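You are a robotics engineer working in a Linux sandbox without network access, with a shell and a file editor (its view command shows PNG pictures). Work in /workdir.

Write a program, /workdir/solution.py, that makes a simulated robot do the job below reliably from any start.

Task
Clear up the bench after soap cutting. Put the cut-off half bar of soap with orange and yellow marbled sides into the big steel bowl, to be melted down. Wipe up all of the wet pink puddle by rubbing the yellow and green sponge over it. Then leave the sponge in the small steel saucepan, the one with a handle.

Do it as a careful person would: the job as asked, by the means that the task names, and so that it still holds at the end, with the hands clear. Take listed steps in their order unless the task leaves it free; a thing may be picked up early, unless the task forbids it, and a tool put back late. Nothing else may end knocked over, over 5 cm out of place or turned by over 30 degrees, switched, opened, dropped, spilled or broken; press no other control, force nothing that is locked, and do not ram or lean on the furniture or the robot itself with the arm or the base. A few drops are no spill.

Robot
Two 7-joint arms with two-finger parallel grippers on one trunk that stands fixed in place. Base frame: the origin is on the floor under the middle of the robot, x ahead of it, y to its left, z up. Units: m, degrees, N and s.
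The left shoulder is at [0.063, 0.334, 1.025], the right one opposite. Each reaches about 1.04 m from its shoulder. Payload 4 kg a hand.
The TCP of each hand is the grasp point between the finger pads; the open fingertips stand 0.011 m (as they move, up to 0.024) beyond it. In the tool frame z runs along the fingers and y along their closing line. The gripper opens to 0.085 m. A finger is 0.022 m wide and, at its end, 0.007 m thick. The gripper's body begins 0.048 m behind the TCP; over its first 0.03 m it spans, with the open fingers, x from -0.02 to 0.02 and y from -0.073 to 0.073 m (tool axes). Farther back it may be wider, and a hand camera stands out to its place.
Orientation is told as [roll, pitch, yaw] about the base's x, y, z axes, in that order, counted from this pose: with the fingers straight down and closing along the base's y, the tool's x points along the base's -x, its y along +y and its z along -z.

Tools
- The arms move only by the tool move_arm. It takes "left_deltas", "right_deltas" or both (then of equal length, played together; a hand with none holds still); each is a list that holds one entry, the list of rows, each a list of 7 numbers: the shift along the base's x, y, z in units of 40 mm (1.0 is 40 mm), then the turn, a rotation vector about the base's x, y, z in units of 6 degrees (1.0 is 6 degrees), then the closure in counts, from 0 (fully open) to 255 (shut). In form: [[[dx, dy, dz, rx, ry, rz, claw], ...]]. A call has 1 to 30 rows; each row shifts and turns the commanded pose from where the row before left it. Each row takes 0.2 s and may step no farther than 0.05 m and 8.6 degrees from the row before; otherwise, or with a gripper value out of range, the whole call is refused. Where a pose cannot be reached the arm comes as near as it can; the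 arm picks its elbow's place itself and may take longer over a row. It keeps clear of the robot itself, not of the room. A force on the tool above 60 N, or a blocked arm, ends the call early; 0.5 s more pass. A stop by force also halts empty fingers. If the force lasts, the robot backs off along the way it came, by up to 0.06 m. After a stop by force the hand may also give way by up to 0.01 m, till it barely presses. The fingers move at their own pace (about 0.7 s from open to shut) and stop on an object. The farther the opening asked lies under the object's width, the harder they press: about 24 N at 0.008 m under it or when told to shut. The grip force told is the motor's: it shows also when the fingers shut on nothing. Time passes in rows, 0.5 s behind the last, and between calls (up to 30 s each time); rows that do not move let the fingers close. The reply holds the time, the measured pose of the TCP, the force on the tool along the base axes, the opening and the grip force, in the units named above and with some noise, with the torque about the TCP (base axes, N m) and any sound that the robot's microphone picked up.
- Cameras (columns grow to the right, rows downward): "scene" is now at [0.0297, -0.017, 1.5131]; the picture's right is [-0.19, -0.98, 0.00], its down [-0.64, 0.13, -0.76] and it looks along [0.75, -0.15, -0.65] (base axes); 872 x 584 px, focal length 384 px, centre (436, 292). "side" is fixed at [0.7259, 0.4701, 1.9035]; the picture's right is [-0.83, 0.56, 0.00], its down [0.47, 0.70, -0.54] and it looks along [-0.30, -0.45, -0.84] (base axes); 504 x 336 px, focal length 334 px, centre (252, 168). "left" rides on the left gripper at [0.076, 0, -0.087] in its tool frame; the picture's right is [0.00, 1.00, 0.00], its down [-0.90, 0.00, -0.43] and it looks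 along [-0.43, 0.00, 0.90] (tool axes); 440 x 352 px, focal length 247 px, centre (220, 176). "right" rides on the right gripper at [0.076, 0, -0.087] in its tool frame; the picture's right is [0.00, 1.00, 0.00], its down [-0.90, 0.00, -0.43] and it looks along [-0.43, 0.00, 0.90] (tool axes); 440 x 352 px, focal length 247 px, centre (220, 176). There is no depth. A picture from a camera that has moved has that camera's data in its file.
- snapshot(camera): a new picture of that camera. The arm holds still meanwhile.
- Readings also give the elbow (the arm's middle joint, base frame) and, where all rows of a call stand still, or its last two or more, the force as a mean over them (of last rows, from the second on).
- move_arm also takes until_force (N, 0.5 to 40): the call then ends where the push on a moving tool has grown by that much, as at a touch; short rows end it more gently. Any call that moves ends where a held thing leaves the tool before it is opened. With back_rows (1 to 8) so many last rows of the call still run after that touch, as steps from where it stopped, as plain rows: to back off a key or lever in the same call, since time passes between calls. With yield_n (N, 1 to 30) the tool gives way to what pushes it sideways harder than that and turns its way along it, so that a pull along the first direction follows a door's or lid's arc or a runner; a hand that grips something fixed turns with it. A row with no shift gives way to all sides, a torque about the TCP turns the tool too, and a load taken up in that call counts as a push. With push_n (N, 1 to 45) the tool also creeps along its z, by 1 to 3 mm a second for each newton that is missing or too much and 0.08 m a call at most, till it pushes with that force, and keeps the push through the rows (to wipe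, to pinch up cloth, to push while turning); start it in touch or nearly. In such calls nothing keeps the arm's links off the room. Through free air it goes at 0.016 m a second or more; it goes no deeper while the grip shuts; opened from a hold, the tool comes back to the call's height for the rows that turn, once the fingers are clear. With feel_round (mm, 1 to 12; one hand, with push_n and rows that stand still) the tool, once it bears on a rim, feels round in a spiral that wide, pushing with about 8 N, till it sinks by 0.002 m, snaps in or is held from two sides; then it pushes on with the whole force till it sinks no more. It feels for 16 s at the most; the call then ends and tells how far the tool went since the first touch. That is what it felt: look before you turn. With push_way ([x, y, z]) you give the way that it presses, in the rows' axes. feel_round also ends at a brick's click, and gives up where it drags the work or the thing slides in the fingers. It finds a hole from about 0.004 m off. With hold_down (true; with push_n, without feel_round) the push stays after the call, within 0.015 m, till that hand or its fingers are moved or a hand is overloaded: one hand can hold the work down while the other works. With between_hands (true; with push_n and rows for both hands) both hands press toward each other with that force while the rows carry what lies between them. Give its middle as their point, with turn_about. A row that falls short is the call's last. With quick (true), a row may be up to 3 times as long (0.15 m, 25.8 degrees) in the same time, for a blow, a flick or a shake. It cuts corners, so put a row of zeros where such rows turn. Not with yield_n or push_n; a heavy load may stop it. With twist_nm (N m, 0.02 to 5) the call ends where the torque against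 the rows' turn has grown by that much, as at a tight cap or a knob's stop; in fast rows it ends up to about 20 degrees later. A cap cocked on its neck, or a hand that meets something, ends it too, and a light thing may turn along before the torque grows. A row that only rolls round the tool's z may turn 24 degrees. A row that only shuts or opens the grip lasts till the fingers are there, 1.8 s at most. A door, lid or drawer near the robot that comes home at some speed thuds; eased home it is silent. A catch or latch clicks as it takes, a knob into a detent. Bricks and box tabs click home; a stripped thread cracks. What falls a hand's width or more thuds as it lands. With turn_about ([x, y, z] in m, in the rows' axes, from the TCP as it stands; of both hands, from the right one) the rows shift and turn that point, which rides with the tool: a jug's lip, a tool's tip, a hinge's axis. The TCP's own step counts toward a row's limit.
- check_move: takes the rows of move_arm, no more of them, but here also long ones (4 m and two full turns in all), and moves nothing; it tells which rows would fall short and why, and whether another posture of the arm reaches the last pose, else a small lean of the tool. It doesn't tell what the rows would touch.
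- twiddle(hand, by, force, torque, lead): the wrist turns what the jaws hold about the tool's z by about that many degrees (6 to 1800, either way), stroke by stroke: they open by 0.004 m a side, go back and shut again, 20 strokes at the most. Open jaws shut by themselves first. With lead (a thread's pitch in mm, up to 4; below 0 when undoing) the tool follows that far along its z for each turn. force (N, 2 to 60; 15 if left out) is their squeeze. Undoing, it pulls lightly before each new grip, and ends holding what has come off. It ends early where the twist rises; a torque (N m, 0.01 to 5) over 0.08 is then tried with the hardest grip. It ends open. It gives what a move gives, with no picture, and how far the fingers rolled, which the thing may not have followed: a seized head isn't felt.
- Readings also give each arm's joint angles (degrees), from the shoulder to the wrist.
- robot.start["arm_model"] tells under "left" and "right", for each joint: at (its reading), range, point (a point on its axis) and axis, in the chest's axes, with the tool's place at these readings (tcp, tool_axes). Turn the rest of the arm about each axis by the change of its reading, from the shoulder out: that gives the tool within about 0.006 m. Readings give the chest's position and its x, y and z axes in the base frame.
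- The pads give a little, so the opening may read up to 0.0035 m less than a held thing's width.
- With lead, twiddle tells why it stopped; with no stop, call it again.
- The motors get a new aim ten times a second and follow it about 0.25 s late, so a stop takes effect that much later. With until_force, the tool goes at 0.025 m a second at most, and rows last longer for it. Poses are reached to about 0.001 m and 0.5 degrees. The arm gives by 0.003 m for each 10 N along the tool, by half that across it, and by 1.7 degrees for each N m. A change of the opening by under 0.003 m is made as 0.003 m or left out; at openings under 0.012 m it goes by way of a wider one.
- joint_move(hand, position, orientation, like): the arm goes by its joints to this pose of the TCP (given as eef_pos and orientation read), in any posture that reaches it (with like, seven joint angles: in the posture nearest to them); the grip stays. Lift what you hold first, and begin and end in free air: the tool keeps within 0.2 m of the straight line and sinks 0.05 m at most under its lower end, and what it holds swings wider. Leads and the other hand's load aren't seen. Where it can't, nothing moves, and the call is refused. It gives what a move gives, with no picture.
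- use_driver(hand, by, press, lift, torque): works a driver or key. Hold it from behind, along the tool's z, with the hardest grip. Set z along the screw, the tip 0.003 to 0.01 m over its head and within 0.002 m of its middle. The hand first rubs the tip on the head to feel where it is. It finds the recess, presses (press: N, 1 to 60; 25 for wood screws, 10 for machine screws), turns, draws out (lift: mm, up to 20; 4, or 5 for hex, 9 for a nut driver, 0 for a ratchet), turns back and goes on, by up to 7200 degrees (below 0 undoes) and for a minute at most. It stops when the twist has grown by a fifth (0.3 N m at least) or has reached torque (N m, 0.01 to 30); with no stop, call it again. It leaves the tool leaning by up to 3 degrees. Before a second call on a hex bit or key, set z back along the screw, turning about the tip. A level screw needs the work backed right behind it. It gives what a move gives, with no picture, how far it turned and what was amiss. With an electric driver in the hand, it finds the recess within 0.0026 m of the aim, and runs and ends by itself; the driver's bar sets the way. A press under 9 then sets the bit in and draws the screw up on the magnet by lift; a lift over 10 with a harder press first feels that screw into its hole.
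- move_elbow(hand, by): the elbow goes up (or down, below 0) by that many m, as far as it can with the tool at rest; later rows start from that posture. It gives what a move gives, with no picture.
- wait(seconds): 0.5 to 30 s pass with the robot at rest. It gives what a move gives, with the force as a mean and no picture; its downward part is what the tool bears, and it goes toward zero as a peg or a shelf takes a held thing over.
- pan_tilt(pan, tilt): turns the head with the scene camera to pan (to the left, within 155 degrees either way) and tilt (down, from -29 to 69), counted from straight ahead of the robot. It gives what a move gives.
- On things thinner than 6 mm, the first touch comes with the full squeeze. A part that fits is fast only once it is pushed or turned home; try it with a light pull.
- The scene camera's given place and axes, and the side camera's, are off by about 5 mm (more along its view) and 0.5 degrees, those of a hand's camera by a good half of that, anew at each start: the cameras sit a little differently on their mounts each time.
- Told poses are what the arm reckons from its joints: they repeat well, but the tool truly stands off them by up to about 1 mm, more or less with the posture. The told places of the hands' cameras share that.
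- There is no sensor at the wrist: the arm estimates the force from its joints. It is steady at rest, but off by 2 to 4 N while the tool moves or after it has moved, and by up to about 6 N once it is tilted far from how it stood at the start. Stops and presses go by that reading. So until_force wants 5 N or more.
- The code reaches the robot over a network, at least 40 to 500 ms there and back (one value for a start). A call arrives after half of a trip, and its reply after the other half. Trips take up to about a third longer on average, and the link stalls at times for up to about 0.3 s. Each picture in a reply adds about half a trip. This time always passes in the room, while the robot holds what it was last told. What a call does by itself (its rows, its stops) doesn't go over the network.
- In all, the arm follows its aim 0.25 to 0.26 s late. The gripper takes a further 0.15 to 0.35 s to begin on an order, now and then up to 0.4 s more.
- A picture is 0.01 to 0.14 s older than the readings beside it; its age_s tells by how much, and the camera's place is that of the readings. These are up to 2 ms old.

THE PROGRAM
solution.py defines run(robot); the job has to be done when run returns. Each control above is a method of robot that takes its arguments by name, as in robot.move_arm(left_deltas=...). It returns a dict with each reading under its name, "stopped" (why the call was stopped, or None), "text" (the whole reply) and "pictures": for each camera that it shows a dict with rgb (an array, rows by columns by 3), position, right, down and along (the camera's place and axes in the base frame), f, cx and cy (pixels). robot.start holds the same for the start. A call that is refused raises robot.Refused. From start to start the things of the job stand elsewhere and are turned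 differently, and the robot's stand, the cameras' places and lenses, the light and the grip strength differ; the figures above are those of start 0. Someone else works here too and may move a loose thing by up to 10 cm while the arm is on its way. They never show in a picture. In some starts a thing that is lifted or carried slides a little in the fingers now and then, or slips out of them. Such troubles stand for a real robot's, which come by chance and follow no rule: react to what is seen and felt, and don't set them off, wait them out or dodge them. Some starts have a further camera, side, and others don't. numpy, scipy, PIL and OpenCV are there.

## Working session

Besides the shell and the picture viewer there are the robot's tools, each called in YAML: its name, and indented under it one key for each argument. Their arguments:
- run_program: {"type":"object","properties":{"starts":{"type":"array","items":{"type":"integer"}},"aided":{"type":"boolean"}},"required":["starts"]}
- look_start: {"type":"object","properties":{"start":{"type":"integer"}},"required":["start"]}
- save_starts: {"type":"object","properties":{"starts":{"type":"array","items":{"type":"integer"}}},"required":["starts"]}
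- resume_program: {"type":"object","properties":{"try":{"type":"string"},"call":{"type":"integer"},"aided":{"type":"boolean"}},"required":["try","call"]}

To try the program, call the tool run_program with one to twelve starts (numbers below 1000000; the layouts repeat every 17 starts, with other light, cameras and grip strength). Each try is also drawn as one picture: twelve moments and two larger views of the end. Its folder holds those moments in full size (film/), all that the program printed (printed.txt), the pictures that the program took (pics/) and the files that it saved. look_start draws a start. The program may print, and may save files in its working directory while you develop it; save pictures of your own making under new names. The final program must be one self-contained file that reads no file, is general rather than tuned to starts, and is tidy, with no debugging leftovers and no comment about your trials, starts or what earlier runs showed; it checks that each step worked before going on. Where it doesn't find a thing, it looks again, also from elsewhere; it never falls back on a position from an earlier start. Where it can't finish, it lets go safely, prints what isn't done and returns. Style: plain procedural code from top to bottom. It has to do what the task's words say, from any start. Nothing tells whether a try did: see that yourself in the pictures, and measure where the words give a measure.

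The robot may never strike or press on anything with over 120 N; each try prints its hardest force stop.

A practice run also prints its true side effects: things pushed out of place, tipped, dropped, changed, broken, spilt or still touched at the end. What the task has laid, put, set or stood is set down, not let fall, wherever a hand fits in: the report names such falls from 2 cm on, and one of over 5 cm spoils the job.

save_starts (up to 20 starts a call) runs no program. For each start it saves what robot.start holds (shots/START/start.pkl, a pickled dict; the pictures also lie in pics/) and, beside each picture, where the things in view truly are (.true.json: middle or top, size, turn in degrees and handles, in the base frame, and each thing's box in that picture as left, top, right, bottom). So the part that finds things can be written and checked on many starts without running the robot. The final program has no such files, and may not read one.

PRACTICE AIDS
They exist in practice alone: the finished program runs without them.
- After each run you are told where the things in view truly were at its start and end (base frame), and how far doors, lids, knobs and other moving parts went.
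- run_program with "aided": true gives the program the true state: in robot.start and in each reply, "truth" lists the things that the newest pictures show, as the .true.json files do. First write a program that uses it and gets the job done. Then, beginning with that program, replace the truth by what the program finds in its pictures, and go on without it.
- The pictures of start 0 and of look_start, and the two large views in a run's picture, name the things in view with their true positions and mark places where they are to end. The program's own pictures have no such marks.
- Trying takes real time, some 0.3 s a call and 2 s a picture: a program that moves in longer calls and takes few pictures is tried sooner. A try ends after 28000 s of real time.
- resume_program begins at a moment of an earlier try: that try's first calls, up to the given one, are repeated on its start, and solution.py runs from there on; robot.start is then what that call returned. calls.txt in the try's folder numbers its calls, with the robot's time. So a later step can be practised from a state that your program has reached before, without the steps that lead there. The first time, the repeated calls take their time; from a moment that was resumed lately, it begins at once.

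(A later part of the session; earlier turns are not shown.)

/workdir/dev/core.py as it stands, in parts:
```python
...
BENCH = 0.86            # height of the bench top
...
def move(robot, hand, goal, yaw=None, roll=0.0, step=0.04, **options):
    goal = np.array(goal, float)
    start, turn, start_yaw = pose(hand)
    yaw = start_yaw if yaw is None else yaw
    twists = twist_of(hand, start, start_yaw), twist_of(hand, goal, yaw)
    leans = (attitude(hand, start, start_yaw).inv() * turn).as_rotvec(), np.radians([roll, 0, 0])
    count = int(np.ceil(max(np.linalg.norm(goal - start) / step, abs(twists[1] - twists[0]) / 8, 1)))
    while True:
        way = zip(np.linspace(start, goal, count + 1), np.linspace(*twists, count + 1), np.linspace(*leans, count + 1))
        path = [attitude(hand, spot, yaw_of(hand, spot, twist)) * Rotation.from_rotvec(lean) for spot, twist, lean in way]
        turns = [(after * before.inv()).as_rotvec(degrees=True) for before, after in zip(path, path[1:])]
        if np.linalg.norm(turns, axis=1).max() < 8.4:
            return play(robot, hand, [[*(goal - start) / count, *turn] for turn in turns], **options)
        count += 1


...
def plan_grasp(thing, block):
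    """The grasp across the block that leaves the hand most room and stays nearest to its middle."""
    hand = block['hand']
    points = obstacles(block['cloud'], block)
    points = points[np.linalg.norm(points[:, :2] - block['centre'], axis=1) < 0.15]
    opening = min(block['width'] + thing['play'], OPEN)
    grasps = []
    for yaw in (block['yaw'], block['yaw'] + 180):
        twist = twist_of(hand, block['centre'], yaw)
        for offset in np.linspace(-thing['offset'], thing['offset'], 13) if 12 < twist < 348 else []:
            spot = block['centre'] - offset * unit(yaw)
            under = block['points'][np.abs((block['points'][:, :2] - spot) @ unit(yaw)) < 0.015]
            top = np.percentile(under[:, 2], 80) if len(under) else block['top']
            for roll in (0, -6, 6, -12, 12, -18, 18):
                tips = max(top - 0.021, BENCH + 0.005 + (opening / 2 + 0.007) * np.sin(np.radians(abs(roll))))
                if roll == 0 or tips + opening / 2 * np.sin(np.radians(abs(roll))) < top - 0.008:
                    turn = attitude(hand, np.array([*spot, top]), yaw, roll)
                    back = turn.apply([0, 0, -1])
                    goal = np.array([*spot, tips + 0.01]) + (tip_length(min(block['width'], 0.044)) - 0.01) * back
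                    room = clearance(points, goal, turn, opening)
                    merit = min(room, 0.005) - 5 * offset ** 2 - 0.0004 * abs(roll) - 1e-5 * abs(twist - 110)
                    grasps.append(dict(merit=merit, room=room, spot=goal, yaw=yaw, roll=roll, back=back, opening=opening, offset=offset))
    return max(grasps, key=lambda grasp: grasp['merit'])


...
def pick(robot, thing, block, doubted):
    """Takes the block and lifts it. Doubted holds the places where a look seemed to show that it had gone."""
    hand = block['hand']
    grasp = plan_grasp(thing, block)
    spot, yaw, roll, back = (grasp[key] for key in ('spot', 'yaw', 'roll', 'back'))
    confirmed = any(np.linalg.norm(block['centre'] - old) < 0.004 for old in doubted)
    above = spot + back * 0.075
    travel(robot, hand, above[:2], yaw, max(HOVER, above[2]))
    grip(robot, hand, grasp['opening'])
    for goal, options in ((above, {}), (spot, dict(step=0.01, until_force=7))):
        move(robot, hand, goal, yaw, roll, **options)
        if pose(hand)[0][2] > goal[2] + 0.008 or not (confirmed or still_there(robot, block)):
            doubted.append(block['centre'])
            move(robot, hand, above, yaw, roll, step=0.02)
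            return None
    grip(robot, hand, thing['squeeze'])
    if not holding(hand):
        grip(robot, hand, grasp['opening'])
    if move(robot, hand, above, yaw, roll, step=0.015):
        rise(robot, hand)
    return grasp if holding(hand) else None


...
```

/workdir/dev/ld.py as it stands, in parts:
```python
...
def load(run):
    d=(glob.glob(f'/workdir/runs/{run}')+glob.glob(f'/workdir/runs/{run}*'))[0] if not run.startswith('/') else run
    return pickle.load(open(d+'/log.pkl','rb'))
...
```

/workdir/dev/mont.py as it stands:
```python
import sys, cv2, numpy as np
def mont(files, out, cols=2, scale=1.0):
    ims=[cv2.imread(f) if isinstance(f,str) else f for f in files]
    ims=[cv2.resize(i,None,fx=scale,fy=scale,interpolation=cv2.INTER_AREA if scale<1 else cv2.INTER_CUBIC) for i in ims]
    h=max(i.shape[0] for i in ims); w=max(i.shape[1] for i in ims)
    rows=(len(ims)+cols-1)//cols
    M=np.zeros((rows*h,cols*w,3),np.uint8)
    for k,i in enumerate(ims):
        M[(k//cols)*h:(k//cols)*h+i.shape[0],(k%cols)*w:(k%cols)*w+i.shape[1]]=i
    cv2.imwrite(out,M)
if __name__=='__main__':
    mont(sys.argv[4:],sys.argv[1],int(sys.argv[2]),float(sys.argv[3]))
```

```bash
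cd /workdir/runs/012_start0; head -48 out.txt | cut -c1-230
```

```text
  12.4 #0 peaks[] -> [[0.729 [0.587 0.007]]]
  12.4 #0 peaks[] -> [[0.923 [0.497 -0.427]] [0.706 [0.831 -0.119]] [0.662 [0.703 0.295]] [0.647 [0.639 0.029]]]
  12.4 #0 note_vessels[] -> [bowl saucepan]
  15.3 #1 peaks[] -> [[0.708 [0.587 0.017]]]
  15.3 #1 peaks[] -> [[0.864 [0.493 -0.423]] [0.706 [0.825 -0.109]] [0.685 [0.771 0.619]] [0.676 [0.697 0.297]] [0.637 [0.645 0.765]] [0.615 [0.639 0.013]]]
  15.3 #1 note_vessels[] -> [bowl saucepan]
  19.7 #2 peaks[] -> [[0.873 [0.506 0.370]] [0.394 [0.554 0.546]] [0.378 [0.742 0.672]] [0.317 [0.856 0.270]]]
  19.7 scan #3
  22.2 #2 grip[0.085] -> None at [0.400 0.500 1.200] [ 0.  0. 90.] F[-0.  0. -0.] w0.085 f0 
  25.2 #2 move[[0.541 0.366 1.080] 75.125] -> True at [0.541 0.366 1.080] [-0.  0. 76.] F[ 1.  0. -2.] w0.085 f0 
  27.8 #3 move[[0.473 0.384 1.080] 75.125] -> True at [0.473 0.384 1.079] [ 0. -0. 75.] F[-1.  1.  0.] w0.085 f0 
  29.7 #4 move[[0.519 0.418 1.080] 75.125] -> True at [0.519 0.418 1.079] [ 0.  0. 75.] F[-0. -0. -0.] w0.085 f0 
  29.7 #5 scan[[0.506 0.370]] -> [[{} {} {}] arr(62146, 3)]
  29.7 #5 blocks_in[] -> [{centre=[0.494 0.357] yaw=71 length=0.090 width=0.020 top=0.899}]
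  29.7 #5 measure[[0.506 0.370]] -> {centre=[0.494 0.357] yaw=71 length=0.092 width=0.020 top=0.899}
  29.7 #5 lies_in[] -> False
  29.7 #5 plan_grasp[] -> {room=-0.001 spot=[0.484 0.328 0.875] yaw=71 roll=0 opening=0.036 offset=0.030}
  32.2 #5 move[[0.484 0.328 1.060] 71] -> True at [0.485 0.328 1.060] [-0. -0. 71.] F[-1.  1.  0.] w0.085 f0 
  34.3 #5 grip[0.036] -> None at [0.485 0.328 1.060] [-0.  0. 71.] F[-0.  0. -0.] w0.036 f0 
  36.5 #5 move[[0.484 0.328 0.800] 71 0] -> False at [0.488 0.327 0.882] [ 0. -0. 71.] F[ 2. -2.  4.] w0.038 f0 stopped in row 7 (left hand): the force on the tool passed its limit astops so far: 1, the hardest at 88 N
  38.2 #5 move[[0.484 0.328 0.800] 71 0] -> False at [0.488 0.327 0.881] [-1. -0. 71.] F[-3.  0.  8.] w0.037 f1 stopped in row 3 (left hand): the force on the tool passed its limit astops so far: 2, the hardest at 88 N
  38.2 #5 pick[] -> None
  38.2 scan #6
  40.6 #5 move[[0.488 0.327 1.060]] -> True at [0.488 0.328 1.059] [-0.  0. 71.] F[-1.  1. -1.] w0.036 f0 stops so far: 2, the hardest at 88 N
  42.5 #5 grip[0.085] -> None at [0.488 0.328 1.060] [-0.  0. 71.] F[-1.  0. -0.] w0.085 f0 stops so far: 2, the hardest at 88 N
  43.7 #5 move[[0.529 0.352 1.080] 73.532] -> True at [0.529 0.352 1.080] [ 0.  0. 74.] F[-1.  0. -1.] w0.085 f0 stops so far: 2, the hardest at 88 N
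  45.7 #6 move[[0.462 0.371 1.080] 73.532] -> True at [0.462 0.371 1.080] [ 0. -0. 74.] F[ 0. -1.  1.] w0.085 f0 stops so far: 2, the hardest at 88 N
  47.5 #7 move[[0.508 0.405 1.080] 73.532] -> True at [0.508 0.405 1.080] [ 0.  0. 74.] F[-1. -0. -0.] w0.085 f0 stops so far: 2, the hardest at 88 N
  47.5 #8 scan[[0.494 0.357]] -> [[{} {} {}] arr(60800, 3)]
  47.5 #8 blocks_in[] -> [{centre=[0.499 0.355] yaw=74 length=0.091 width=0.020 top=0.898}]
  47.5 #8 measure[[0.494 0.357]] -> {centre=[0.499 0.355] yaw=74 length=0.092 width=0.020 top=0.899}
  47.5 #8 lies_in[] -> False
  47.5 #8 plan_grasp[] -> {room=-0.003 spot=[0.490 0.327 0.875] yaw=74 roll=0 opening=0.036 offset=0.030}
  50.0 #8 move[[0.490 0.327 1.060] 74] -> True at [0.490 0.327 1.060] [-0. -0. 74.] F[ 0. -0.  0.] w0.085 f0 stops so far: 2, the hardest at 88 N
  52.0 #8 grip[0.036] -> None at [0.490 0.327 1.060] [-0. -0. 74.] F[-0.  0.  0.] w0.037 f0 stops so far: 2, the hardest at 88 N
  54.4 #8 move[[0.490 0.327 0.800] 74 0] -> False at [0.495 0.327 0.882] [ 0. -0. 74.] F[-1. -2.  6.] w0.037 f1 stopped in row 7 (left hand): the force on the tool passed its limit astops so far: 3, the hardest at 88 N
  56.2 #8 move[[0.490 0.327 0.800] 74 0] -> False at [0.496 0.327 0.881] [ 0. -0. 74.] F[-1. -0.  5.] w0.038 f0 stopped in row 4 (left hand): the force on the tool passed its limit astops so far: 4, the hardest at 88 N
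  56.2 #8 pick[] -> None
  56.2 scan #9
  58.6 #8 move[[0.496 0.327 1.060]] -> True at [0.496 0.327 1.061] [-0. -0. 74.] F[-1. -1.  0.] w0.036 f0 stops so far: 4, the hardest at 88 N
  60.5 #8 grip[0.085] -> None at [0.496 0.327 1.060] [-0. -0. 74.] F[-1. -1.  1.] w0.085 f0 stops so far: 4, the hardest at 88 N
  61.8 #8 move[[0.534 0.350 1.080] 73.314] -> True at [0.533 0.350 1.080] [ 0.  0. 74.] F[ 0. -1.  0.] w0.085 f0 stops so far: 4, the hardest at 88 N
  63.7 #9 move[[0.467 0.370 1.080] 73.314] -> True at [0.466 0.369 1.080] [-0.  0. 73.] F[0. 0. 1.] w0.085 f0 stops so far: 4, the hardest at 88 N
  65.5 #10 move[[0.513 0.403 1.080] 73.314] -> True at [0.513 0.404 1.080] [ 0.  0. 74.] F[-0. -0. -0.] w0.085 f0 stops so far: 4, the hardest at 88 N
  65.5 #11 scan[[0.499 0.355]] -> [[{} {} {}] arr(85037, 3)]
  65.5 #11 blocks_in[] -> [{centre=[0.500 0.356] yaw=76 length=0.089 width=0.020 top=0.899}]
  65.5 #11 measure[[0.499 0.355]] -> {centre=[0.500 0.356] yaw=76 length=0.092 width=0.020 top=0.899}
  65.5 #11 lies_in[] -> False
```

```bash
cd /workdir/dev; python3 - <<'E'
s=open('core.py').read()
s=s.replace("back = turn.apply([0, 0, -1])","back = turn.apply([0, 0, 1])")
s=s.replace("    goal = np.array(goal, float)\n","    goal = np.array([*goal[:2], max(goal[2], BENCH + 0.012)])\n")
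s=s.replace("for goal, options in ((above, {}),","for goal, options in ((above, dict(step=0.025)),")
open('core.py','w').write(s)
E
cat core.py tail.py > ../solution.py
```

```text
(no output)
```

run_program:
  starts: [0]

```text
start 0: the program ran to its end; ended at 193 s after 109 calls; force stops 0; side effects: none; picture: runs/013_start0/film.png
truly, at the start (base frame, m): marbled soap half bar middle [0.496, 0.359, 0.879], turned -90.0 degrees; steel mixing bowl middle [0.593, 0.007, 0.922], turned 178.0 degrees; sponge middle [0.534, -0.271, 0.876]; milk pan middle [0.536, -0.498, 0.909], turned -56.0 degrees; tar soap bar middle [0.54, 0.217, 0.9], turned -90.0 degrees; tar soap bar middle [0.536, 0.211, 0.873], turned -90.0 degrees; plain soap bar middle [0.579, 0.373, 0.929], turned -90.0 degrees; charcoal soap bar middle [0.63, 0.299, 0.893], turned -90.0 degrees
truly, at the end (base frame, m): marbled soap half bar middle [0.589, 0.007, 0.883], turned -82.0 degrees; steel mixing bowl middle [0.593, 0.007, 0.922], turned 178.0 degrees; sponge middle [0.494, -0.438, 0.881]; milk pan middle [0.536, -0.498, 0.909], turned -56.0 degrees; clay soap bar middle [0.558, 0.514, 0.893], turned -90.0 degrees; plain soap bar middle [0.579, 0.373, 0.929], turned -90.0 degrees; clay soap bar middle [0.58, 0.514, 0.893], turned -90.0 degrees; plain soap bar middle [0.577, 0.39, 0.9], turned -90.0 degrees; rose soap bar middle [0.602, 0.515, 0.893], turned -90.0 degrees; rose soap bar middle [0.622, 0.514, 0.892], turned -90.0 degrees; plain soap bar middle [0.577, 0.391, 0.873], turned -90.0 degrees; rose soap bar middle [0.645, 0.514, 0.892], turned -90.0 degrees; sage soap bar middle [0.645, 0.41, 0.893], turned -90.0 degrees; rose soap bar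 middle [0.671, 0.515, 0.893], turned -90.0 degrees; sage soap bar middle [0.669, 0.409, 0.893], turned -90.0 degrees; oat soap bar middle [0.697, 0.515, 0.893], turned -90.0 degrees
truly, parts that move: press ram slides from 0 (shut) to 38 (open) mm: -0 at the start, -0 to -0 on the way, -0 at the end; press lever turns from 0 (shut) to 90 (open) degrees: -0 at the start, -0 to -0 on the way, -0 at the end; kitchen scale tare button slides from 0 (shut) to 2 (open) mm: -0 at the start, -0 to -0 on the way, -0 at the end
```

```bash
cd /workdir/runs/013_start0; sed -n '17,$p' out.txt | grep -v 'move.*1.080\|scan' | cut -c1-175 | sed 's/ -> / /; s/True at//'
```

```text
  28.6 #5 plan_grasp[] {room=0.005 spot=[0.492 0.352 0.902] yaw=72 roll=-6 opening=0.036 offset=0.005}
  31.1 #5 move[[0.485 0.355 1.060] 72]  [0.485 0.354 1.061] [ 0. -0. 72.] F[-0.  0.  0.] w0.085 f0 
  33.1 #5 grip[0.036] None at [0.485 0.354 1.060] [ 0. -0. 72.] F[0. 0. 1.] w0.036 f0 
  34.8 #5 move[[0.485 0.355 0.976] 72 -6]  [0.485 0.355 0.977] [-6.  0. 72.] F[-1. -0.  0.] w0.036 f0 
  34.8 #6 match_top[] [0.878 [0.493 0.355] 72]
  34.8 #6 still_there[] True
  39.2 #6 move[[0.492 0.352 0.902] 72 -6]  [0.492 0.352 0.901] [-6.  0. 72.] F[ 0. -1.  1.] w0.036 f0 
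  39.2 #7 match_top[] [0.646 [0.493 0.355] 72]
  39.2 #7 still_there[] True
  41.3 #7 grip[0.000] None at [0.492 0.352 0.902] [-6.  0. 72.] F[-0. -1.  2.] w0.022 f24 
  43.3 #7 move[[0.485 0.355 0.976] 72 -6]  [0.485 0.354 0.977] [-6.  0. 72.] F[-1.  1. -2.] w0.022 f24 
  45.0 #7 move[[0.485 0.354 1.060]]  [0.485 0.355 1.059] [ 0.  0. 72.] F[-0.  0. -0.] w0.022 f24 
  45.0 #7 pick[] {room=0.005 spot=[0.492 0.352 0.902] yaw=72 roll=-6 opening=0.036 offset=0.005}
  48.1 #7 move[[0.587 0.007 1.090] 78.496]  [0.587 0.006 1.089] [-2.  0. 79.] F[ 1.  0. -2.] w0.022 f24 
  48.1 #8 peaks[] [[0.478 [0.588 0.006]]]
  48.1 #8 match_top[] [0.543 [0.588 0.011] 78.705]
  48.1 #8 offset_in_hand[] 0.005
  49.9 #8 move[[0.587 0.001 1.060] 78.705]  [0.588 0.002 1.060] [ 0.  0. 79.] F[ 1. -1. -1.] w0.022 f24 
  51.0 #8 move[[0.587 0.001 1.046] 78.705]  [0.587 0.001 1.047] [-0.  0. 79.] F[-0.  0. -1.] w0.022 f24 
  57.9 #8 move[[0.587 0.001 0.882] 78.705] False at [0.587 0.001 0.905] [-0.  0. 79.] F[-1. -2.  1.] w0.022 f24 stopped in row 20 (left hand): the force on the tool changed
  59.7 #8 grip[0.044] None at [0.587 0.001 0.905] [ 0. -0. 79.] F[-1. -0.  0.] w0.045 f0 
  62.8 #8 move[[0.587 0.001 1.060] 78.705]  [0.587 0.001 1.060] [ 0. -0. 79.] F[-0.  1. -1.] w0.045 f0 
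  62.8 #8 put_in[] True
  64.4 #8 grip[0.085] None at [0.587 0.001 1.060] [ 0. -0. 79.] F[-0.  1.  0.] w0.085 f0 
  70.4 #11 blocks_in[] [{centre=[0.587 0.005] yaw=79 length=0.082 width=0.020 top=0.902}]
  70.4 #11 measure[[0.587 0.001]] {centre=[0.587 0.005] yaw=79 length=0.092 width=0.020 top=0.899}
  73.6 #11 move[[0.588 0.006 1.090] 78.465]  [0.588 0.006 1.090] [-2.  0. 78.] F[-1.  0.  0.] w0.085 f0 
  73.6 #12 peaks[] [[0.577 [0.591 0.009]]]
  73.6 #12 lies_in[] True
  82.8 #13 grip[0.085] None at [0.400 -0.500 1.200] [  0.  -0. -90.] F[-0.  1. -0.] w0.085 f0 
  89.8 #16 find_puddle[] [arr(959, 2) arr(88891, 3)]
  96.2 #17 peaks[] [[0.910 [0.532 -0.266]]]
  98.1 #17 grip[0.085] None at [0.400 -0.500 1.200] [ -0.   0. -90.] F[ 0.  1. -1.] w0.085 f0 
 104.4 #20 blocks_in[] [{centre=[0.534 -0.272] yaw=174 length=0.088 width=0.059 top=0.892}]
 104.4 #20 measure[[0.532 -0.266]] {centre=[0.534 -0.272] yaw=174 length=0.090 width=0.059 top=0.892}
 104.4 #20 plan_grasp[] {room=0.004 spot=[0.528 -0.272 0.894] yaw=174 roll=0 opening=0.084 offset=-0.006}
 109.7 #20 move[[0.528 -0.272 1.060] 174]  [0.529 -0.271 1.060] [ -0.  -0. 174.] F[ 1.  1. -1.] w0.085 f0 
 110.8 #20 grip[0.084] None at [0.529 -0.271 1.060] [ -0.  -0. 174.] F[ 1.  1. -1.] w0.085 f0 
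 112.4 #20 move[[0.528 -0.272 0.969] 174 0]  [0.528 -0.271 0.969] [  0.  -0. 174.] F[-1.  0. -0.] w0.085 f0 
 112.4 #21 match_top[] [0.842 [0.534 -0.270] 174]
 112.4 #21 still_there[] True
 116.9 #21 move[[0.528 -0.272 0.894] 174 0]  [0.528 -0.271 0.894] [  0.  -0. 174.] F[ 0.  1. -1.] w0.085 f0 
 116.9 #22 match_top[] [0.856 [0.534 -0.270] 174]
 116.9 #22 still_there[] True
 119.3 #22 grip[0.038] None at [0.529 -0.271 0.896] [ -0.   0. 174.] F[-1.  0.  4.] w0.041 f8 
 121.2 #22 move[[0.528 -0.272 0.969] 174 0]  [0.527 -0.273 0.966] [  0.  -0. 174.] F[-0.  2. -1.] w0.040 f6 
 122.9 #22 move[[0.527 -0.273 1.060]]  [0.527 -0.273 1.061] [ -0.  -0. 174.] F[ 0.  0. -2.] w0.040 f6 
 122.9 #22 pick[] {room=0.004 spot=[0.528 -0.272 0.894] yaw=174 roll=0 opening=0.084 offset=-0.006}
 124.3 #23 peaks[] [[0.715 [0.587 0.011]]]
 124.3 #23 peaks[] [[0.894 [0.495 -0.427]] [0.799 [0.777 0.619]] [0.694 [0.829 -0.117]] [0.646 [0.701 0.295]] [0.611 [0.697 -0.037]]]
 124.3 #23 note_vessels[] [bowl saucepan]
 127.7 #23 move[[0.675 -0.185 1.060] -242.214]  [0.676 -0.183 1.060] [ -1.   0. 118.] F[-0.  1. -1.] w0.040 f6 
 129.8 #23 move[[0.675 -0.185 0.918] -242.214]  [0.675 -0.185 0.918] [  0.   0. 118.] F[ 2.  1. -0.] w0.040 f6 
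 132.3 #23 move[[0.675 -0.185 0.881] -242.214] False at [0.675 -0.184 0.899] [ -0.   0. 118.] F[ 1. -0.  1.] w0.040 f7 stopped in row 8 (right hand): the force on the tool 
 135.9 #23 play[]  [0.674 -0.185 0.893] [ -0.   0. 118.] F[-4. -1.  7.] w0.041 f8 
 139.6 #23 play[]  [0.674 -0.185 0.892] [ -0.   0. 118.] F[-3. -1.  7.] w0.041 f8 
 141.1 #23 move[[0.674 -0.185 0.918] -242.214]  [0.675 -0.185 0.913] [ -0.   0. 118.] F[-1.  1. -1.] w0.040 f6 
 142.1 #23 move[[0.668 -0.171 0.918] -242.214]  [0.669 -0.171 0.919] [  0.   0. 118.] F[ 0. -0. -0.] w0.040 f6 
 144.5 #23 move[[0.668 -0.171 0.881] -242.214] False at [0.668 -0.170 0.900] [  0.   0. 118.] F[1. 0. 2.] w0.040 f7 stopped in row 8 (right hand): the force on the tool cha
 148.2 #23 play[]  [0.666 -0.172 0.893] [  0.   0. 118.] F[-4. -1.  6.] w0.041 f8 
 151.8 #23 play[]  [0.667 -0.171 0.892] [  0.   0. 118.] F[-4. -1.  6.] w0.041 f8 
 153.3 #23 move[[0.667 -0.171 0.918] -242.214]  [0.667 -0.171 0.913] [  0.   0. 118.] F[ 0.  1. -1.] w0.040 f6 
 155.5 #23 move[[0.667 -0.171 1.060]]  [0.667 -0.170 1.061] [ -1.  -0. 118.] F[ 1.  1. -0.] w0.040 f5 
 160.4 #23 move[[0.636 -0.257 1.110] -97.214]  [0.635 -0.256 1.109] [  0.   0. -97.] F[-1.  1. -1.] w0.040 f6 
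 160.4 #24 puddle_left[] [[] {}]
 160.4 #24 match_top[] [0.706 [0.636 -0.242] -97.400]
 160.4 #24 offset_in_hand[] -0.014
 163.7 #24 move[[0.470 -0.470 1.090] -122.591]  [0.469 -0.470 1.090] [  -0.   -0. -122.] F[ 0.  2. -2.] w0.040 f6 
 163.7 #25 peaks[] [[0.670 [0.497 -0.435]]]
 163.7 #25 match_top[] [0.703 [0.478 -0.461] -119.400]
 163.7 #25 offset_in_hand[] -0.013
 165.5 #25 move[[0.490 -0.446 1.060] -122.400]  [0.491 -0.446 1.060] [   0.   -0. -122.] F[-0.  1. -1.] w0.040 f5 
 167.2 #25 move[[0.490 -0.446 0.986] -122.400]  [0.490 -0.446 0.986] [   0.   -0. -122.] F[-0.  1. -1.] w0.040 f5 
 167.2 #26 peaks[] [[0.558 [0.496 -0.434]]]
 172.4 #26 move[[0.490 -0.446 0.874] -122.400] False at [0.491 -0.446 0.905] [  -0.    0. -122.] F[0. 2. 1.] w0.040 f6 stopped in row 12 (right hand): the force on the tool
 173.5 #26 move[[0.490 -0.446 0.911] -122.400]  [0.489 -0.446 0.909] [   0.    0. -123.] F[ 1.  2. -1.] w0.040 f6 
 175.1 #26 grip[0.076] None at [0.490 -0.446 0.910] [   0.   -0. -122.] F[ 0.  2. -1.] w0.076 f0 
 178.0 #26 move[[0.490 -0.446 1.060] -122.400]  [0.491 -0.446 1.060] [   0.   -0. -122.] F[ 0.  1. -1.] w0.076 f0 
 178.0 #26 put_in[] True
 179.4 #26 grip[0.085] None at [0.491 -0.446 1.060] [   0.   -0. -122.] F[ 0.  1. -1.] w0.085 f0 
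 185.0 #29 blocks_in[] [{centre=[0.494 -0.440] yaw=58 length=0.088 width=0.059 top=0.896}]
 185.0 #29 measure[[0.491 -0.446]] {centre=[0.494 -0.440] yaw=58 length=0.090 width=0.059 top=0.892}
 187.8 #29 move[[0.469 -0.477 1.090] -123.511]  [0.470 -0.476 1.090] [   0.    0. -124.] F[-1.  0. -1.] w0.085 f0 
 187.8 #30 peaks[] [[0.665 [0.496 -0.434]]]
 187.8 #30 lies_in[] True
```

View /workdir/runs/013_start0/film.png

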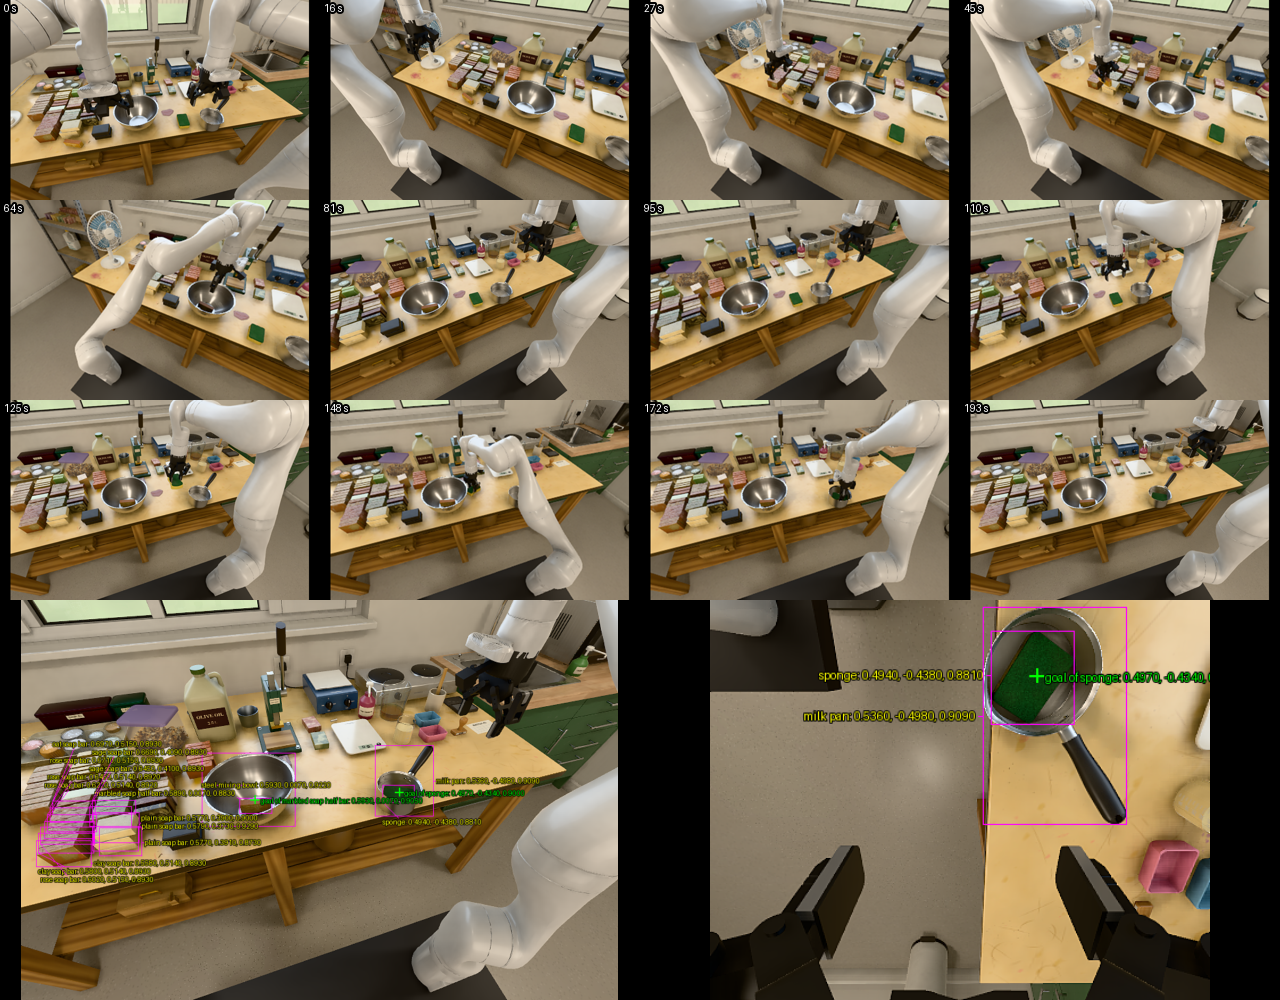

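run_program:
  starts: [4,10,13,14,20]

```text
start 4: the program ran to its end; ended at 187 s after 125 calls; force stops 0; side effects: none; picture: runs/014_start4/film.png
truly, at the start (base frame, m): marbled soap half bar middle [0.445, 0.459, 0.879], turned -90.0 degrees; steel mixing bowl middle [0.57, 0.14, 0.922], turned -90.0 degrees; sponge middle [0.443, -0.147, 0.876]; milk pan middle [0.497, -0.623, 0.909], turned -66.0 degrees; tar soap bar middle [0.49, 0.317, 0.9], turned -90.0 degrees; tar soap bar middle [0.486, 0.311, 0.873], turned -90.0 degrees
truly, at the end (base frame, m): marbled soap half bar middle [0.565, 0.148, 0.883], turned -72.0 degrees; steel mixing bowl middle [0.57, 0.14, 0.922], turned -90.0 degrees; sponge middle [0.474, -0.56, 0.881]; milk pan middle [0.497, -0.623, 0.909], turned -66.0 degrees; plain soap bar middle [0.529, 0.473, 0.929], turned -90.0 degrees; plain soap bar middle [0.527, 0.49, 0.9], turned -90.0 degrees; clay soap bar middle [0.508, 0.614, 0.893], turned -90.0 degrees; plain soap bar middle [0.527, 0.491, 0.873], turned -90.0 degrees; clay soap bar middle [0.53, 0.614, 0.893], turned -90.0 degrees; rose soap bar middle [0.552, 0.615, 0.893], turned -90.0 degrees; tar soap bar middle [0.49, 0.317, 0.9], turned -90.0 degrees; sage soap bar middle [0.595, 0.51, 0.893], turned -90.0 degrees; charcoal soap bar middle [0.579, 0.399, 0.893], turned -90.0 degrees; rose soap bar middle [0.572, 0.614, 0.892], turned -90.0 degrees; sage soap bar middle [0.619, 0.509, 0.893], turned -90.0 degrees; rose soap bar middle [0.595, 0.614, 0.892], turned -90.0 degrees
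truly, parts that move: press ram slides from 0 (shut) to 38 (open) mm: -0 at the start, -0 to -0 on the way, -0 at the end; press lever turns from 0 (shut) to 90 (open) degrees: -0 at the start, -0 to -0 on the way, -0 at the end; kitchen scale tare button slides from 0 (shut) to 2 (open) mm: -0 at the start, -0 to -0 on the way, -0 at the end

start 10: the program ran to its end; ended at 172 s after 109 calls; force stops 0; side effects: none; picture: runs/014_start10/film.png
truly, at the start (base frame, m): marbled soap half bar middle [0.469, 0.408, 0.879], turned 88.0 degrees; steel mixing bowl middle [0.62, 0.09, 0.922], turned -90.0 degrees; sponge middle [0.492, -0.204, 0.876]; milk pan middle [0.544, -0.521, 0.909], turned -129.0 degrees; tar soap bar middle [0.54, 0.267, 0.9], turned -90.0 degrees; tar soap bar middle [0.536, 0.261, 0.873], turned -90.0 degrees
truly, at the end (base frame, m): marbled soap half bar middle [0.614, 0.087, 0.883], turned 106.0 degrees; steel mixing bowl middle [0.62, 0.09, 0.922], turned -90.0 degrees; sponge middle [0.591, -0.469, 0.881]; milk pan middle [0.544, -0.521, 0.909], turned -129.0 degrees; plain soap bar middle [0.579, 0.423, 0.929], turned -90.0 degrees; clay soap bar middle [0.558, 0.564, 0.893], turned -90.0 degrees; plain soap bar middle [0.577, 0.44, 0.9], turned -90.0 degrees; clay soap bar middle [0.58, 0.564, 0.893], turned -90.0 degrees; rose soap bar middle [0.602, 0.565, 0.893], turned -90.0 degrees; plain soap bar middle [0.577, 0.441, 0.873], turned -90.0 degrees; rose soap bar middle [0.622, 0.564, 0.892], turned -90.0 degrees; sage soap bar middle [0.645, 0.46, 0.893], turned -90.0 degrees; rose soap bar middle [0.645, 0.564, 0.892], turned -90.0 degrees; tar soap bar middle [0.54, 0.267, 0.9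], turned -90.0 degrees; sage soap bar middle [0.669, 0.459, 0.893], turned -90.0 degrees; charcoal soap bar middle [0.63, 0.349, 0.893], turned -90.0 degrees
truly, parts that move: press ram slides from 0 (shut) to 38 (open) mm: -0 at the start, -0 to -0 on the way, -0 at the end; press lever turns from 0 (shut) to 90 (open) degrees: -0 at the start, -0 to -0 on the way, -0 at the end; kitchen scale tare button slides from 0 (shut) to 2 (open) mm: -0 at the start, -0 to -0 on the way, -0 at the end; pink pigment pump slides from 0 (shut) to 13 (open) mm: -0 at the start, -0 to -0 on the way, -0 at the end

start 13: the program ran to its end; ended at 246 s after 137 calls; force stops 0; side effects: none; picture: runs/014_start13/film.png
truly, at the start (base frame, m): marbled soap half bar middle [0.451, 0.447, 0.879], turned -88.0 degrees; steel mixing bowl middle [0.527, 0.06, 0.922], turned -84.0 degrees; sponge middle [0.455, -0.181, 0.876]; milk pan middle [0.532, -0.476, 0.909], turned -10.0 degrees; tar soap bar middle [0.49, 0.267, 0.9], turned -90.0 degrees; tar soap bar middle [0.486, 0.261, 0.873], turned -90.0 degrees; charcoal soap bar middle [0.58, 0.349, 0.893], turned -90.0 degrees; plain soap bar middle [0.529, 0.423, 0.929], turned -90.0 degrees
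truly, at the end (base frame, m): marbled soap half bar middle [0.523, 0.063, 0.883], turned -83.0 degrees; steel mixing bowl middle [0.527, 0.06, 0.922], turned -84.0 degrees; sponge middle [0.445, -0.462, 0.897]; milk pan middle [0.532, -0.476, 0.909], turned -10.0 degrees; plain soap bar middle [0.529, 0.423, 0.929], turned -90.0 degrees; plain soap bar middle [0.527, 0.44, 0.9], turned -90.0 degrees; clay soap bar middle [0.508, 0.564, 0.893], turned -90.0 degrees; clay soap bar middle [0.53, 0.564, 0.893], turned -90.0 degrees; rose soap bar middle [0.552, 0.565, 0.893], turned -90.0 degrees; plain soap bar middle [0.527, 0.441, 0.873], turned -90.0 degrees; rose soap bar middle [0.572, 0.564, 0.892], turned -90.0 degrees; sage soap bar middle [0.595, 0.46, 0.893], turned -90.0 degrees; rose soap bar middle [0.595, 0.564, 0.892], turned -90.0 degrees; sage soap bar middle [0.619, 0.459, 0.893], turned -90.0 degrees; rose soap bar middle [0.621, 0.565, 0.893], turned -90.0 degrees; charcoal soap bar middle [0.58, 0.349, 0.893], turned -90.0 degrees
truly, parts that move: press ram slides from 0 (shut) to 38 (open) mm: -0 at the start, -0 to -0 on the way, -0 at the end; press lever turns from 0 (shut) to 90 (open) degrees: -0 at the start, -0 to -0 on the way, -0 at the end; kitchen scale tare button slides from 0 (shut) to 2 (open) mm: -0 at the start, -0 to -0 on the way, -0 at the end
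Not done: the sponge is not in the saucepan.

start 14: the program ran to its end; ended at 187 s after 138 calls; force stops 0; side effects: none; picture: runs/014_start14/film.png
truly, at the start (base frame, m): marbled soap half bar middle [0.521, 0.419, 0.879], turned 87.0 degrees; steel mixing bowl middle [0.67, 0.09, 0.922], turned -90.0 degrees; sponge middle [0.549, -0.142, 0.876]; milk pan middle [0.612, -0.407, 0.909], turned 141.0 degrees; tar soap bar middle [0.59, 0.267, 0.9], turned -90.0 degrees; tar soap bar middle [0.586, 0.261, 0.873], turned -90.0 degrees
truly, at the end (base frame, m): marbled soap half bar middle [0.661, 0.088, 0.883], turned 108.0 degrees; steel mixing bowl middle [0.67, 0.09, 0.922], turned -90.0 degrees; sponge middle [0.665, -0.462, 0.881]; milk pan middle [0.612, -0.408, 0.909], turned 140.0 degrees; plain soap bar middle [0.631, 0.423, 0.929], turned -91.0 degrees; clay soap bar middle [0.608, 0.564, 0.893], turned -90.0 degrees; plain soap bar middle [0.627, 0.44, 0.9], turned -90.0 degrees; clay soap bar middle [0.63, 0.564, 0.893], turned -90.0 degrees; plain soap bar middle [0.627, 0.441, 0.873], turned -90.0 degrees; rose soap bar middle [0.652, 0.565, 0.893], turned -90.0 degrees; rose soap bar middle [0.672, 0.564, 0.892], turned -90.0 degrees; tar soap bar middle [0.59, 0.267, 0.9], turned -90.0 degrees; sage soap bar middle [0.695, 0.46, 0.893], turned -90.0 degrees; rose soap bar middle [0.695, 0.564, 0.892], turned -90.0 degrees; charcoal soap bar middle [0.68, 0.349, 0.893], turned -90.0 degrees; sage soap bar middle [0.719, 0.459, 0.893], turned -90.0 degrees
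truly, parts that move: press ram slides from 0 (shut) to 38 (open) mm: -0 at the start, -0 to -0 on the way, -0 at the end; press lever turns from 0 (shut) to 90 (open) degrees: -0 at the start, -0 to -0 on the way, -0 at the end; kitchen scale tare button slides from 0 (shut) to 2 (open) mm: -0 at the start, -0 to -0 on the way, -0 at the end; pink pigment pump slides from 0 (shut) to 13 (open) mm: -0 at the start, -0 to -0 on the way, -0 at the end

start 20: the program ran to its end; ended at 196 s after 110 calls; force stops 0; side effects: none; picture: runs/014_start20/film.png
truly, at the start (base frame, m): marbled soap half bar middle [0.436, 0.47, 0.879], turned -120.0 degrees; steel mixing bowl middle [0.57, 0.09, 0.922], turned -90.0 degrees; sponge middle [0.54, -0.275, 0.876]; milk pan middle [0.505, -0.604, 0.909], turned -154.0 degrees; tar soap bar middle [0.49, 0.267, 0.9], turned -90.0 degrees; tar soap bar middle [0.486, 0.261, 0.873], turned -90.0 degrees; charcoal soap bar middle [0.58, 0.349, 0.893], turned -90.0 degrees
truly, at the end (base frame, m): marbled soap half bar middle [0.567, 0.092, 0.883], turned 102.0 degrees; steel mixing bowl middle [0.57, 0.09, 0.922], turned -90.0 degrees; sponge middle [0.571, -0.578, 0.881]; milk pan middle [0.504, -0.604, 0.909], turned -155.0 degrees; plain soap bar middle [0.529, 0.423, 0.929], turned -90.0 degrees; plain soap bar middle [0.527, 0.44, 0.9], turned -90.0 degrees; clay soap bar middle [0.508, 0.564, 0.893], turned -90.0 degrees; clay soap bar middle [0.53, 0.564, 0.893], turned -90.0 degrees; rose soap bar middle [0.552, 0.565, 0.893], turned -90.0 degrees; plain soap bar middle [0.527, 0.441, 0.873], turned -90.0 degrees; rose soap bar middle [0.572, 0.564, 0.892], turned -90.0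 degrees; sage soap bar middle [0.595, 0.46, 0.893], turned -90.0 degrees; rose soap bar middle [0.595, 0.564, 0.892], turned -90.0 degrees; sage soap bar middle [0.619, 0.459, 0.893], turned -90.0 degrees; rose soap bar middle [0.621, 0.565, 0.893], turned -90.0 degrees; charcoal soap bar middle [0.58, 0.349, 0.893], turned -90.0 degrees
truly, parts that move: press ram slides from 0 (shut) to 38 (open) mm: -0 at the start, -0 to -0 on the way, -0 at the end; press lever turns from 0 (shut) to 90 (open) degrees: -0 at the start, -0 to -0 on the way, -0 at the end; kitchen scale tare button slides from 0 (shut) to 2 (open) mm: -0 at the start, -0 to -0 on the way, -0 at the end
```

```bash
cd /workdir/dev; cat > ev.py <<'E'
import sys,glob,re
# compact event list per run
for d in sorted(sum([glob.glob('/workdir/runs/'+a) for a in sys.argv[1:]],[]),key=lambda d:(d.split('_start')[0],int(d.split('_start')[1]))):
    o=[]; last=''
    for l in open(d+'/out.txt'):
        m=re.match(r'\s*([\d.]+) #(\d+) (\w+)(.*?) -> (.*)',l)
        if not m: continue
        t,k,n,a,r=m.groups()
        if n=='plan_grasp':
            g=dict(re.findall(r'(\w+)=(\[.*?\]|\S+?)[ }]',r)); o.append('G#%s(r%d o%d l%s)'%(k,float(g['room'])*1e3,float(g['offset'])*1e3,g['roll']) if g else 'G-')
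        elif n=='match_top': last=r
        elif n=='still_there' and r!='True': o.append('MOVED#%s(%s)'%(k,last[1:6]))
        elif n=='measure' and r=='None': o.append('NOBLOCK#'+k)
        elif n=='pick' and r=='None': o.append('NOPICK')
        elif n=='put_in': o.append('put' if r=='True' else 'NOPUT')
        elif n=='lies_in' and r=='True': o.append('IN')
        elif n=='drag': o.append('DRAG#%s:%s'%(k,r))
        elif n=='offset_in_hand': o.append('h%d'%(float(r)*1e3))
        elif n=='puddle_left': o.append('dry' if r.startswith('[[]') else 'WET#'+k)
        elif n in('move','play','grip'):
            z=re.search(r' at \[\S+ \S+ (\S+)\]',r).group(1)
            if 'left the tool' in r or 'held thing' in r: o.append('SLIP#%s@%s'%(k,z))
            elif 'changed by' in r: o.append('t'+z[2:])
            elif 'stopped' in r: o.append('STOP#%s@%s'%(k,z))
            x=re.search(r' f\d+ (.*)',r).group(1)
            if x and 'stopped' not in x and 'stops so far' not in x: o.append('[%s]'%x[:60])
    print(d.split('/')[-1],' '.join(o))
E
python3 ev.py '014_*'; grep -n 'dry\|puddle_left' -A42 ../runs/014_start13/out.txt | grep -v 'move.*1.080\|scan' | cut -c1-190 | sed 's/ -> / /; s/True at//' | head -40
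```

```text
014_start4 G#5(r4 o0 l-6) SLIP#7@0.974 NOPICK G#10(r5 o5 l-6) h-3 t912 put IN G#25(r2 o-6 l0) t899 t900 dry h-12 h-12 t905 put IN
014_start10 G#5(r6 o0 l0) h2 t905 put IN G#20(r10 o0 l0) t899 t902 dry h-10 h-11 t904 put IN
014_start13 G#5(r5 o20 l-6) h20 t905 put IN G#20(r12 o0 l0) t900 t902 dry h-8 h-9 t906 put NOBLOCK#29 NOBLOCK#33
014_start14 G#5(r6 o0 l0) MOVED#7(0.553) NOPICK G#13(r7 o20 l0) h16 t909 put IN G#31(r1 o-3 l0) t900 t902 dry h-11 h-12 t906 put IN
014_start20 G#5(r5 o0 l0) h8 t905 put IN G#20(r3 o6 l0) t900 t899 dry h-4 h-5 t906 put IN
96: 165.8 #24 puddle_left[] [[] {}]
97- 165.8 #24 match_top[] [0.739 [0.595 -0.201] -91.200]
98- 165.8 #24 offset_in_hand[] -0.008
99- 169.3 #24 move[[0.414 -0.493 1.090] -127.807]  [0.413 -0.493 1.090] [   0.    0. -128.] F[ 0.  1. -2.] w0.039 f6 
100- 169.3 #25 peaks[] [[0.659 [0.457 -0.463]]]
101- 169.3 #25 match_top[] [0.758 [0.417 -0.485] -130.900]
102- 169.3 #25 offset_in_hand[] -0.009
103- 172.1 #25 move[[0.452 -0.470 1.060] -127.900]  [0.451 -0.471 1.062] [   0.   -0. -128.] F[ 0.  1. -2.] w0.039 f6 
104- 174.5 #25 move[[0.452 -0.470 0.985] -127.900]  [0.453 -0.470 0.985] [  -0.    0. -128.] F[-1.  0. -1.] w0.039 f6 
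105- 174.5 #26 peaks[] [[0.644 [0.458 -0.462]]]
106- 179.7 #26 move[[0.452 -0.470 0.873] -127.900] False at [0.453 -0.470 0.906] [   0.   -0. -128.] F[0. 0. 2.] w0.040 f7 stopped in row 12 (right hand): the force on the tool changed by
107- 180.9 #26 move[[0.452 -0.470 0.912] -127.900]  [0.450 -0.469 0.910] [  -0.   -0. -128.] F[ 0.  2. -1.] w0.039 f6 
108- 182.6 #26 grip[0.076] None at [0.451 -0.469 0.911] [  -0.    0. -128.] F[ 1.  0. -0.] w0.076 f0 
109- 185.5 #26 move[[0.452 -0.470 1.060] -127.900]  [0.451 -0.470 1.061] [   0.    0. -128.] F[ 1.  1. -0.] w0.076 f0 
110- 185.5 #26 put_in[] True
112- 187.0 #26 grip[0.085] None at [0.451 -0.470 1.060] [   0.    0. -128.] F[ 1.  1. -1.] w0.085 f0 
117- 194.4 #29 blocks_in[] [{centre=[0.434 -0.458] yaw=62 length=0.088 width=0.007 top=0.932}]
118- 194.4 #29 measure[[0.451 -0.470]] None
119- 200.3 #30 peaks[] [[0.625 [0.436 -0.466]]]
121- 202.3 #30 grip[0.085] None at [0.400 -0.500 1.200] [  0.   0. -90.] F[0. 1. 0.] w0.085 f0 
126- 208.9 #33 blocks_in[] [{centre=[0.434 -0.458] yaw=61 length=0.088 width=0.010 top=0.930}]
127- 208.9 #33 measure[[0.436 -0.466]] None
128- 214.2 #34 peaks[] []
129- 216.9 #35 peaks[] [[0.638 [0.442 -0.468]]]
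130- 220.5 #35 move[[0.520 -0.550 1.180] -55.560]  [0.519 -0.550 1.180] [  0.   0. -56.] F[-0. -0. -1.] w0.085 f0 
131- 220.5 #36 peaks[] []
132- 224.2 #36 move[[0.520 -0.350 1.180] -32.490]  [0.521 -0.350 1.181] [  0.  -0. -33.] F[-0.  1. -0.] w0.085 f0 
133- 224.2 #37 peaks[] []
134- 227.2 #37 move[[0.520 -0.150 1.180] -8.629]  [0.520 -0.150 1.179] [-0. -0. -9.] F[ 0.  1. -2.] w0.085 f0 
135- 227.2 #38 peaks[] []
136- 233.7 #38 move[[0.520 0.550 1.180] 55.560]  [0.520 0.551 1.179] [-0.  0. 55.] F[-0. -1. -1.] w0.085 f0 
137- 233.7 #39 peaks[] []
138- 236.8 #39 move[[0.520 0.350 1.180] 32.490]  [0.520 0.348 1.181] [ 0. -0. 33.] F[ 1. -1. -1.] w0.085 f0 
```

```bash
cd /workdir/dev; cat > sv.py <<'E'
import sys,pickle,glob,cv2,numpy as np
from mont import mont
# sv.py cols scale run:idx,idx ...
ims=[]
for a in sys.argv[3:]:
    run,idx=a.split(':'); S=pickle.load(open('/workdir/runs/%s/shots.pkl'%run,'rb'))
    for i in idx.split(','):
        cam,p,n=S[int(i)]; im=p['rgb'][...,::-1].copy()
        if cam=='scene': im=im[100:452,216:656].copy()
        cv2.putText(im,run[4:]+' #'+i,(3,16),0,0.6,(255,0,0),2); ims.append(im)
mont(ims,'m1.png',int(sys.argv[1]),float(sys.argv[2]))
E
python3 sv.py 4 0.9 014_start13:24,26,27,29 014_start10:22,24,26,27
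```

```text
(no output)
```

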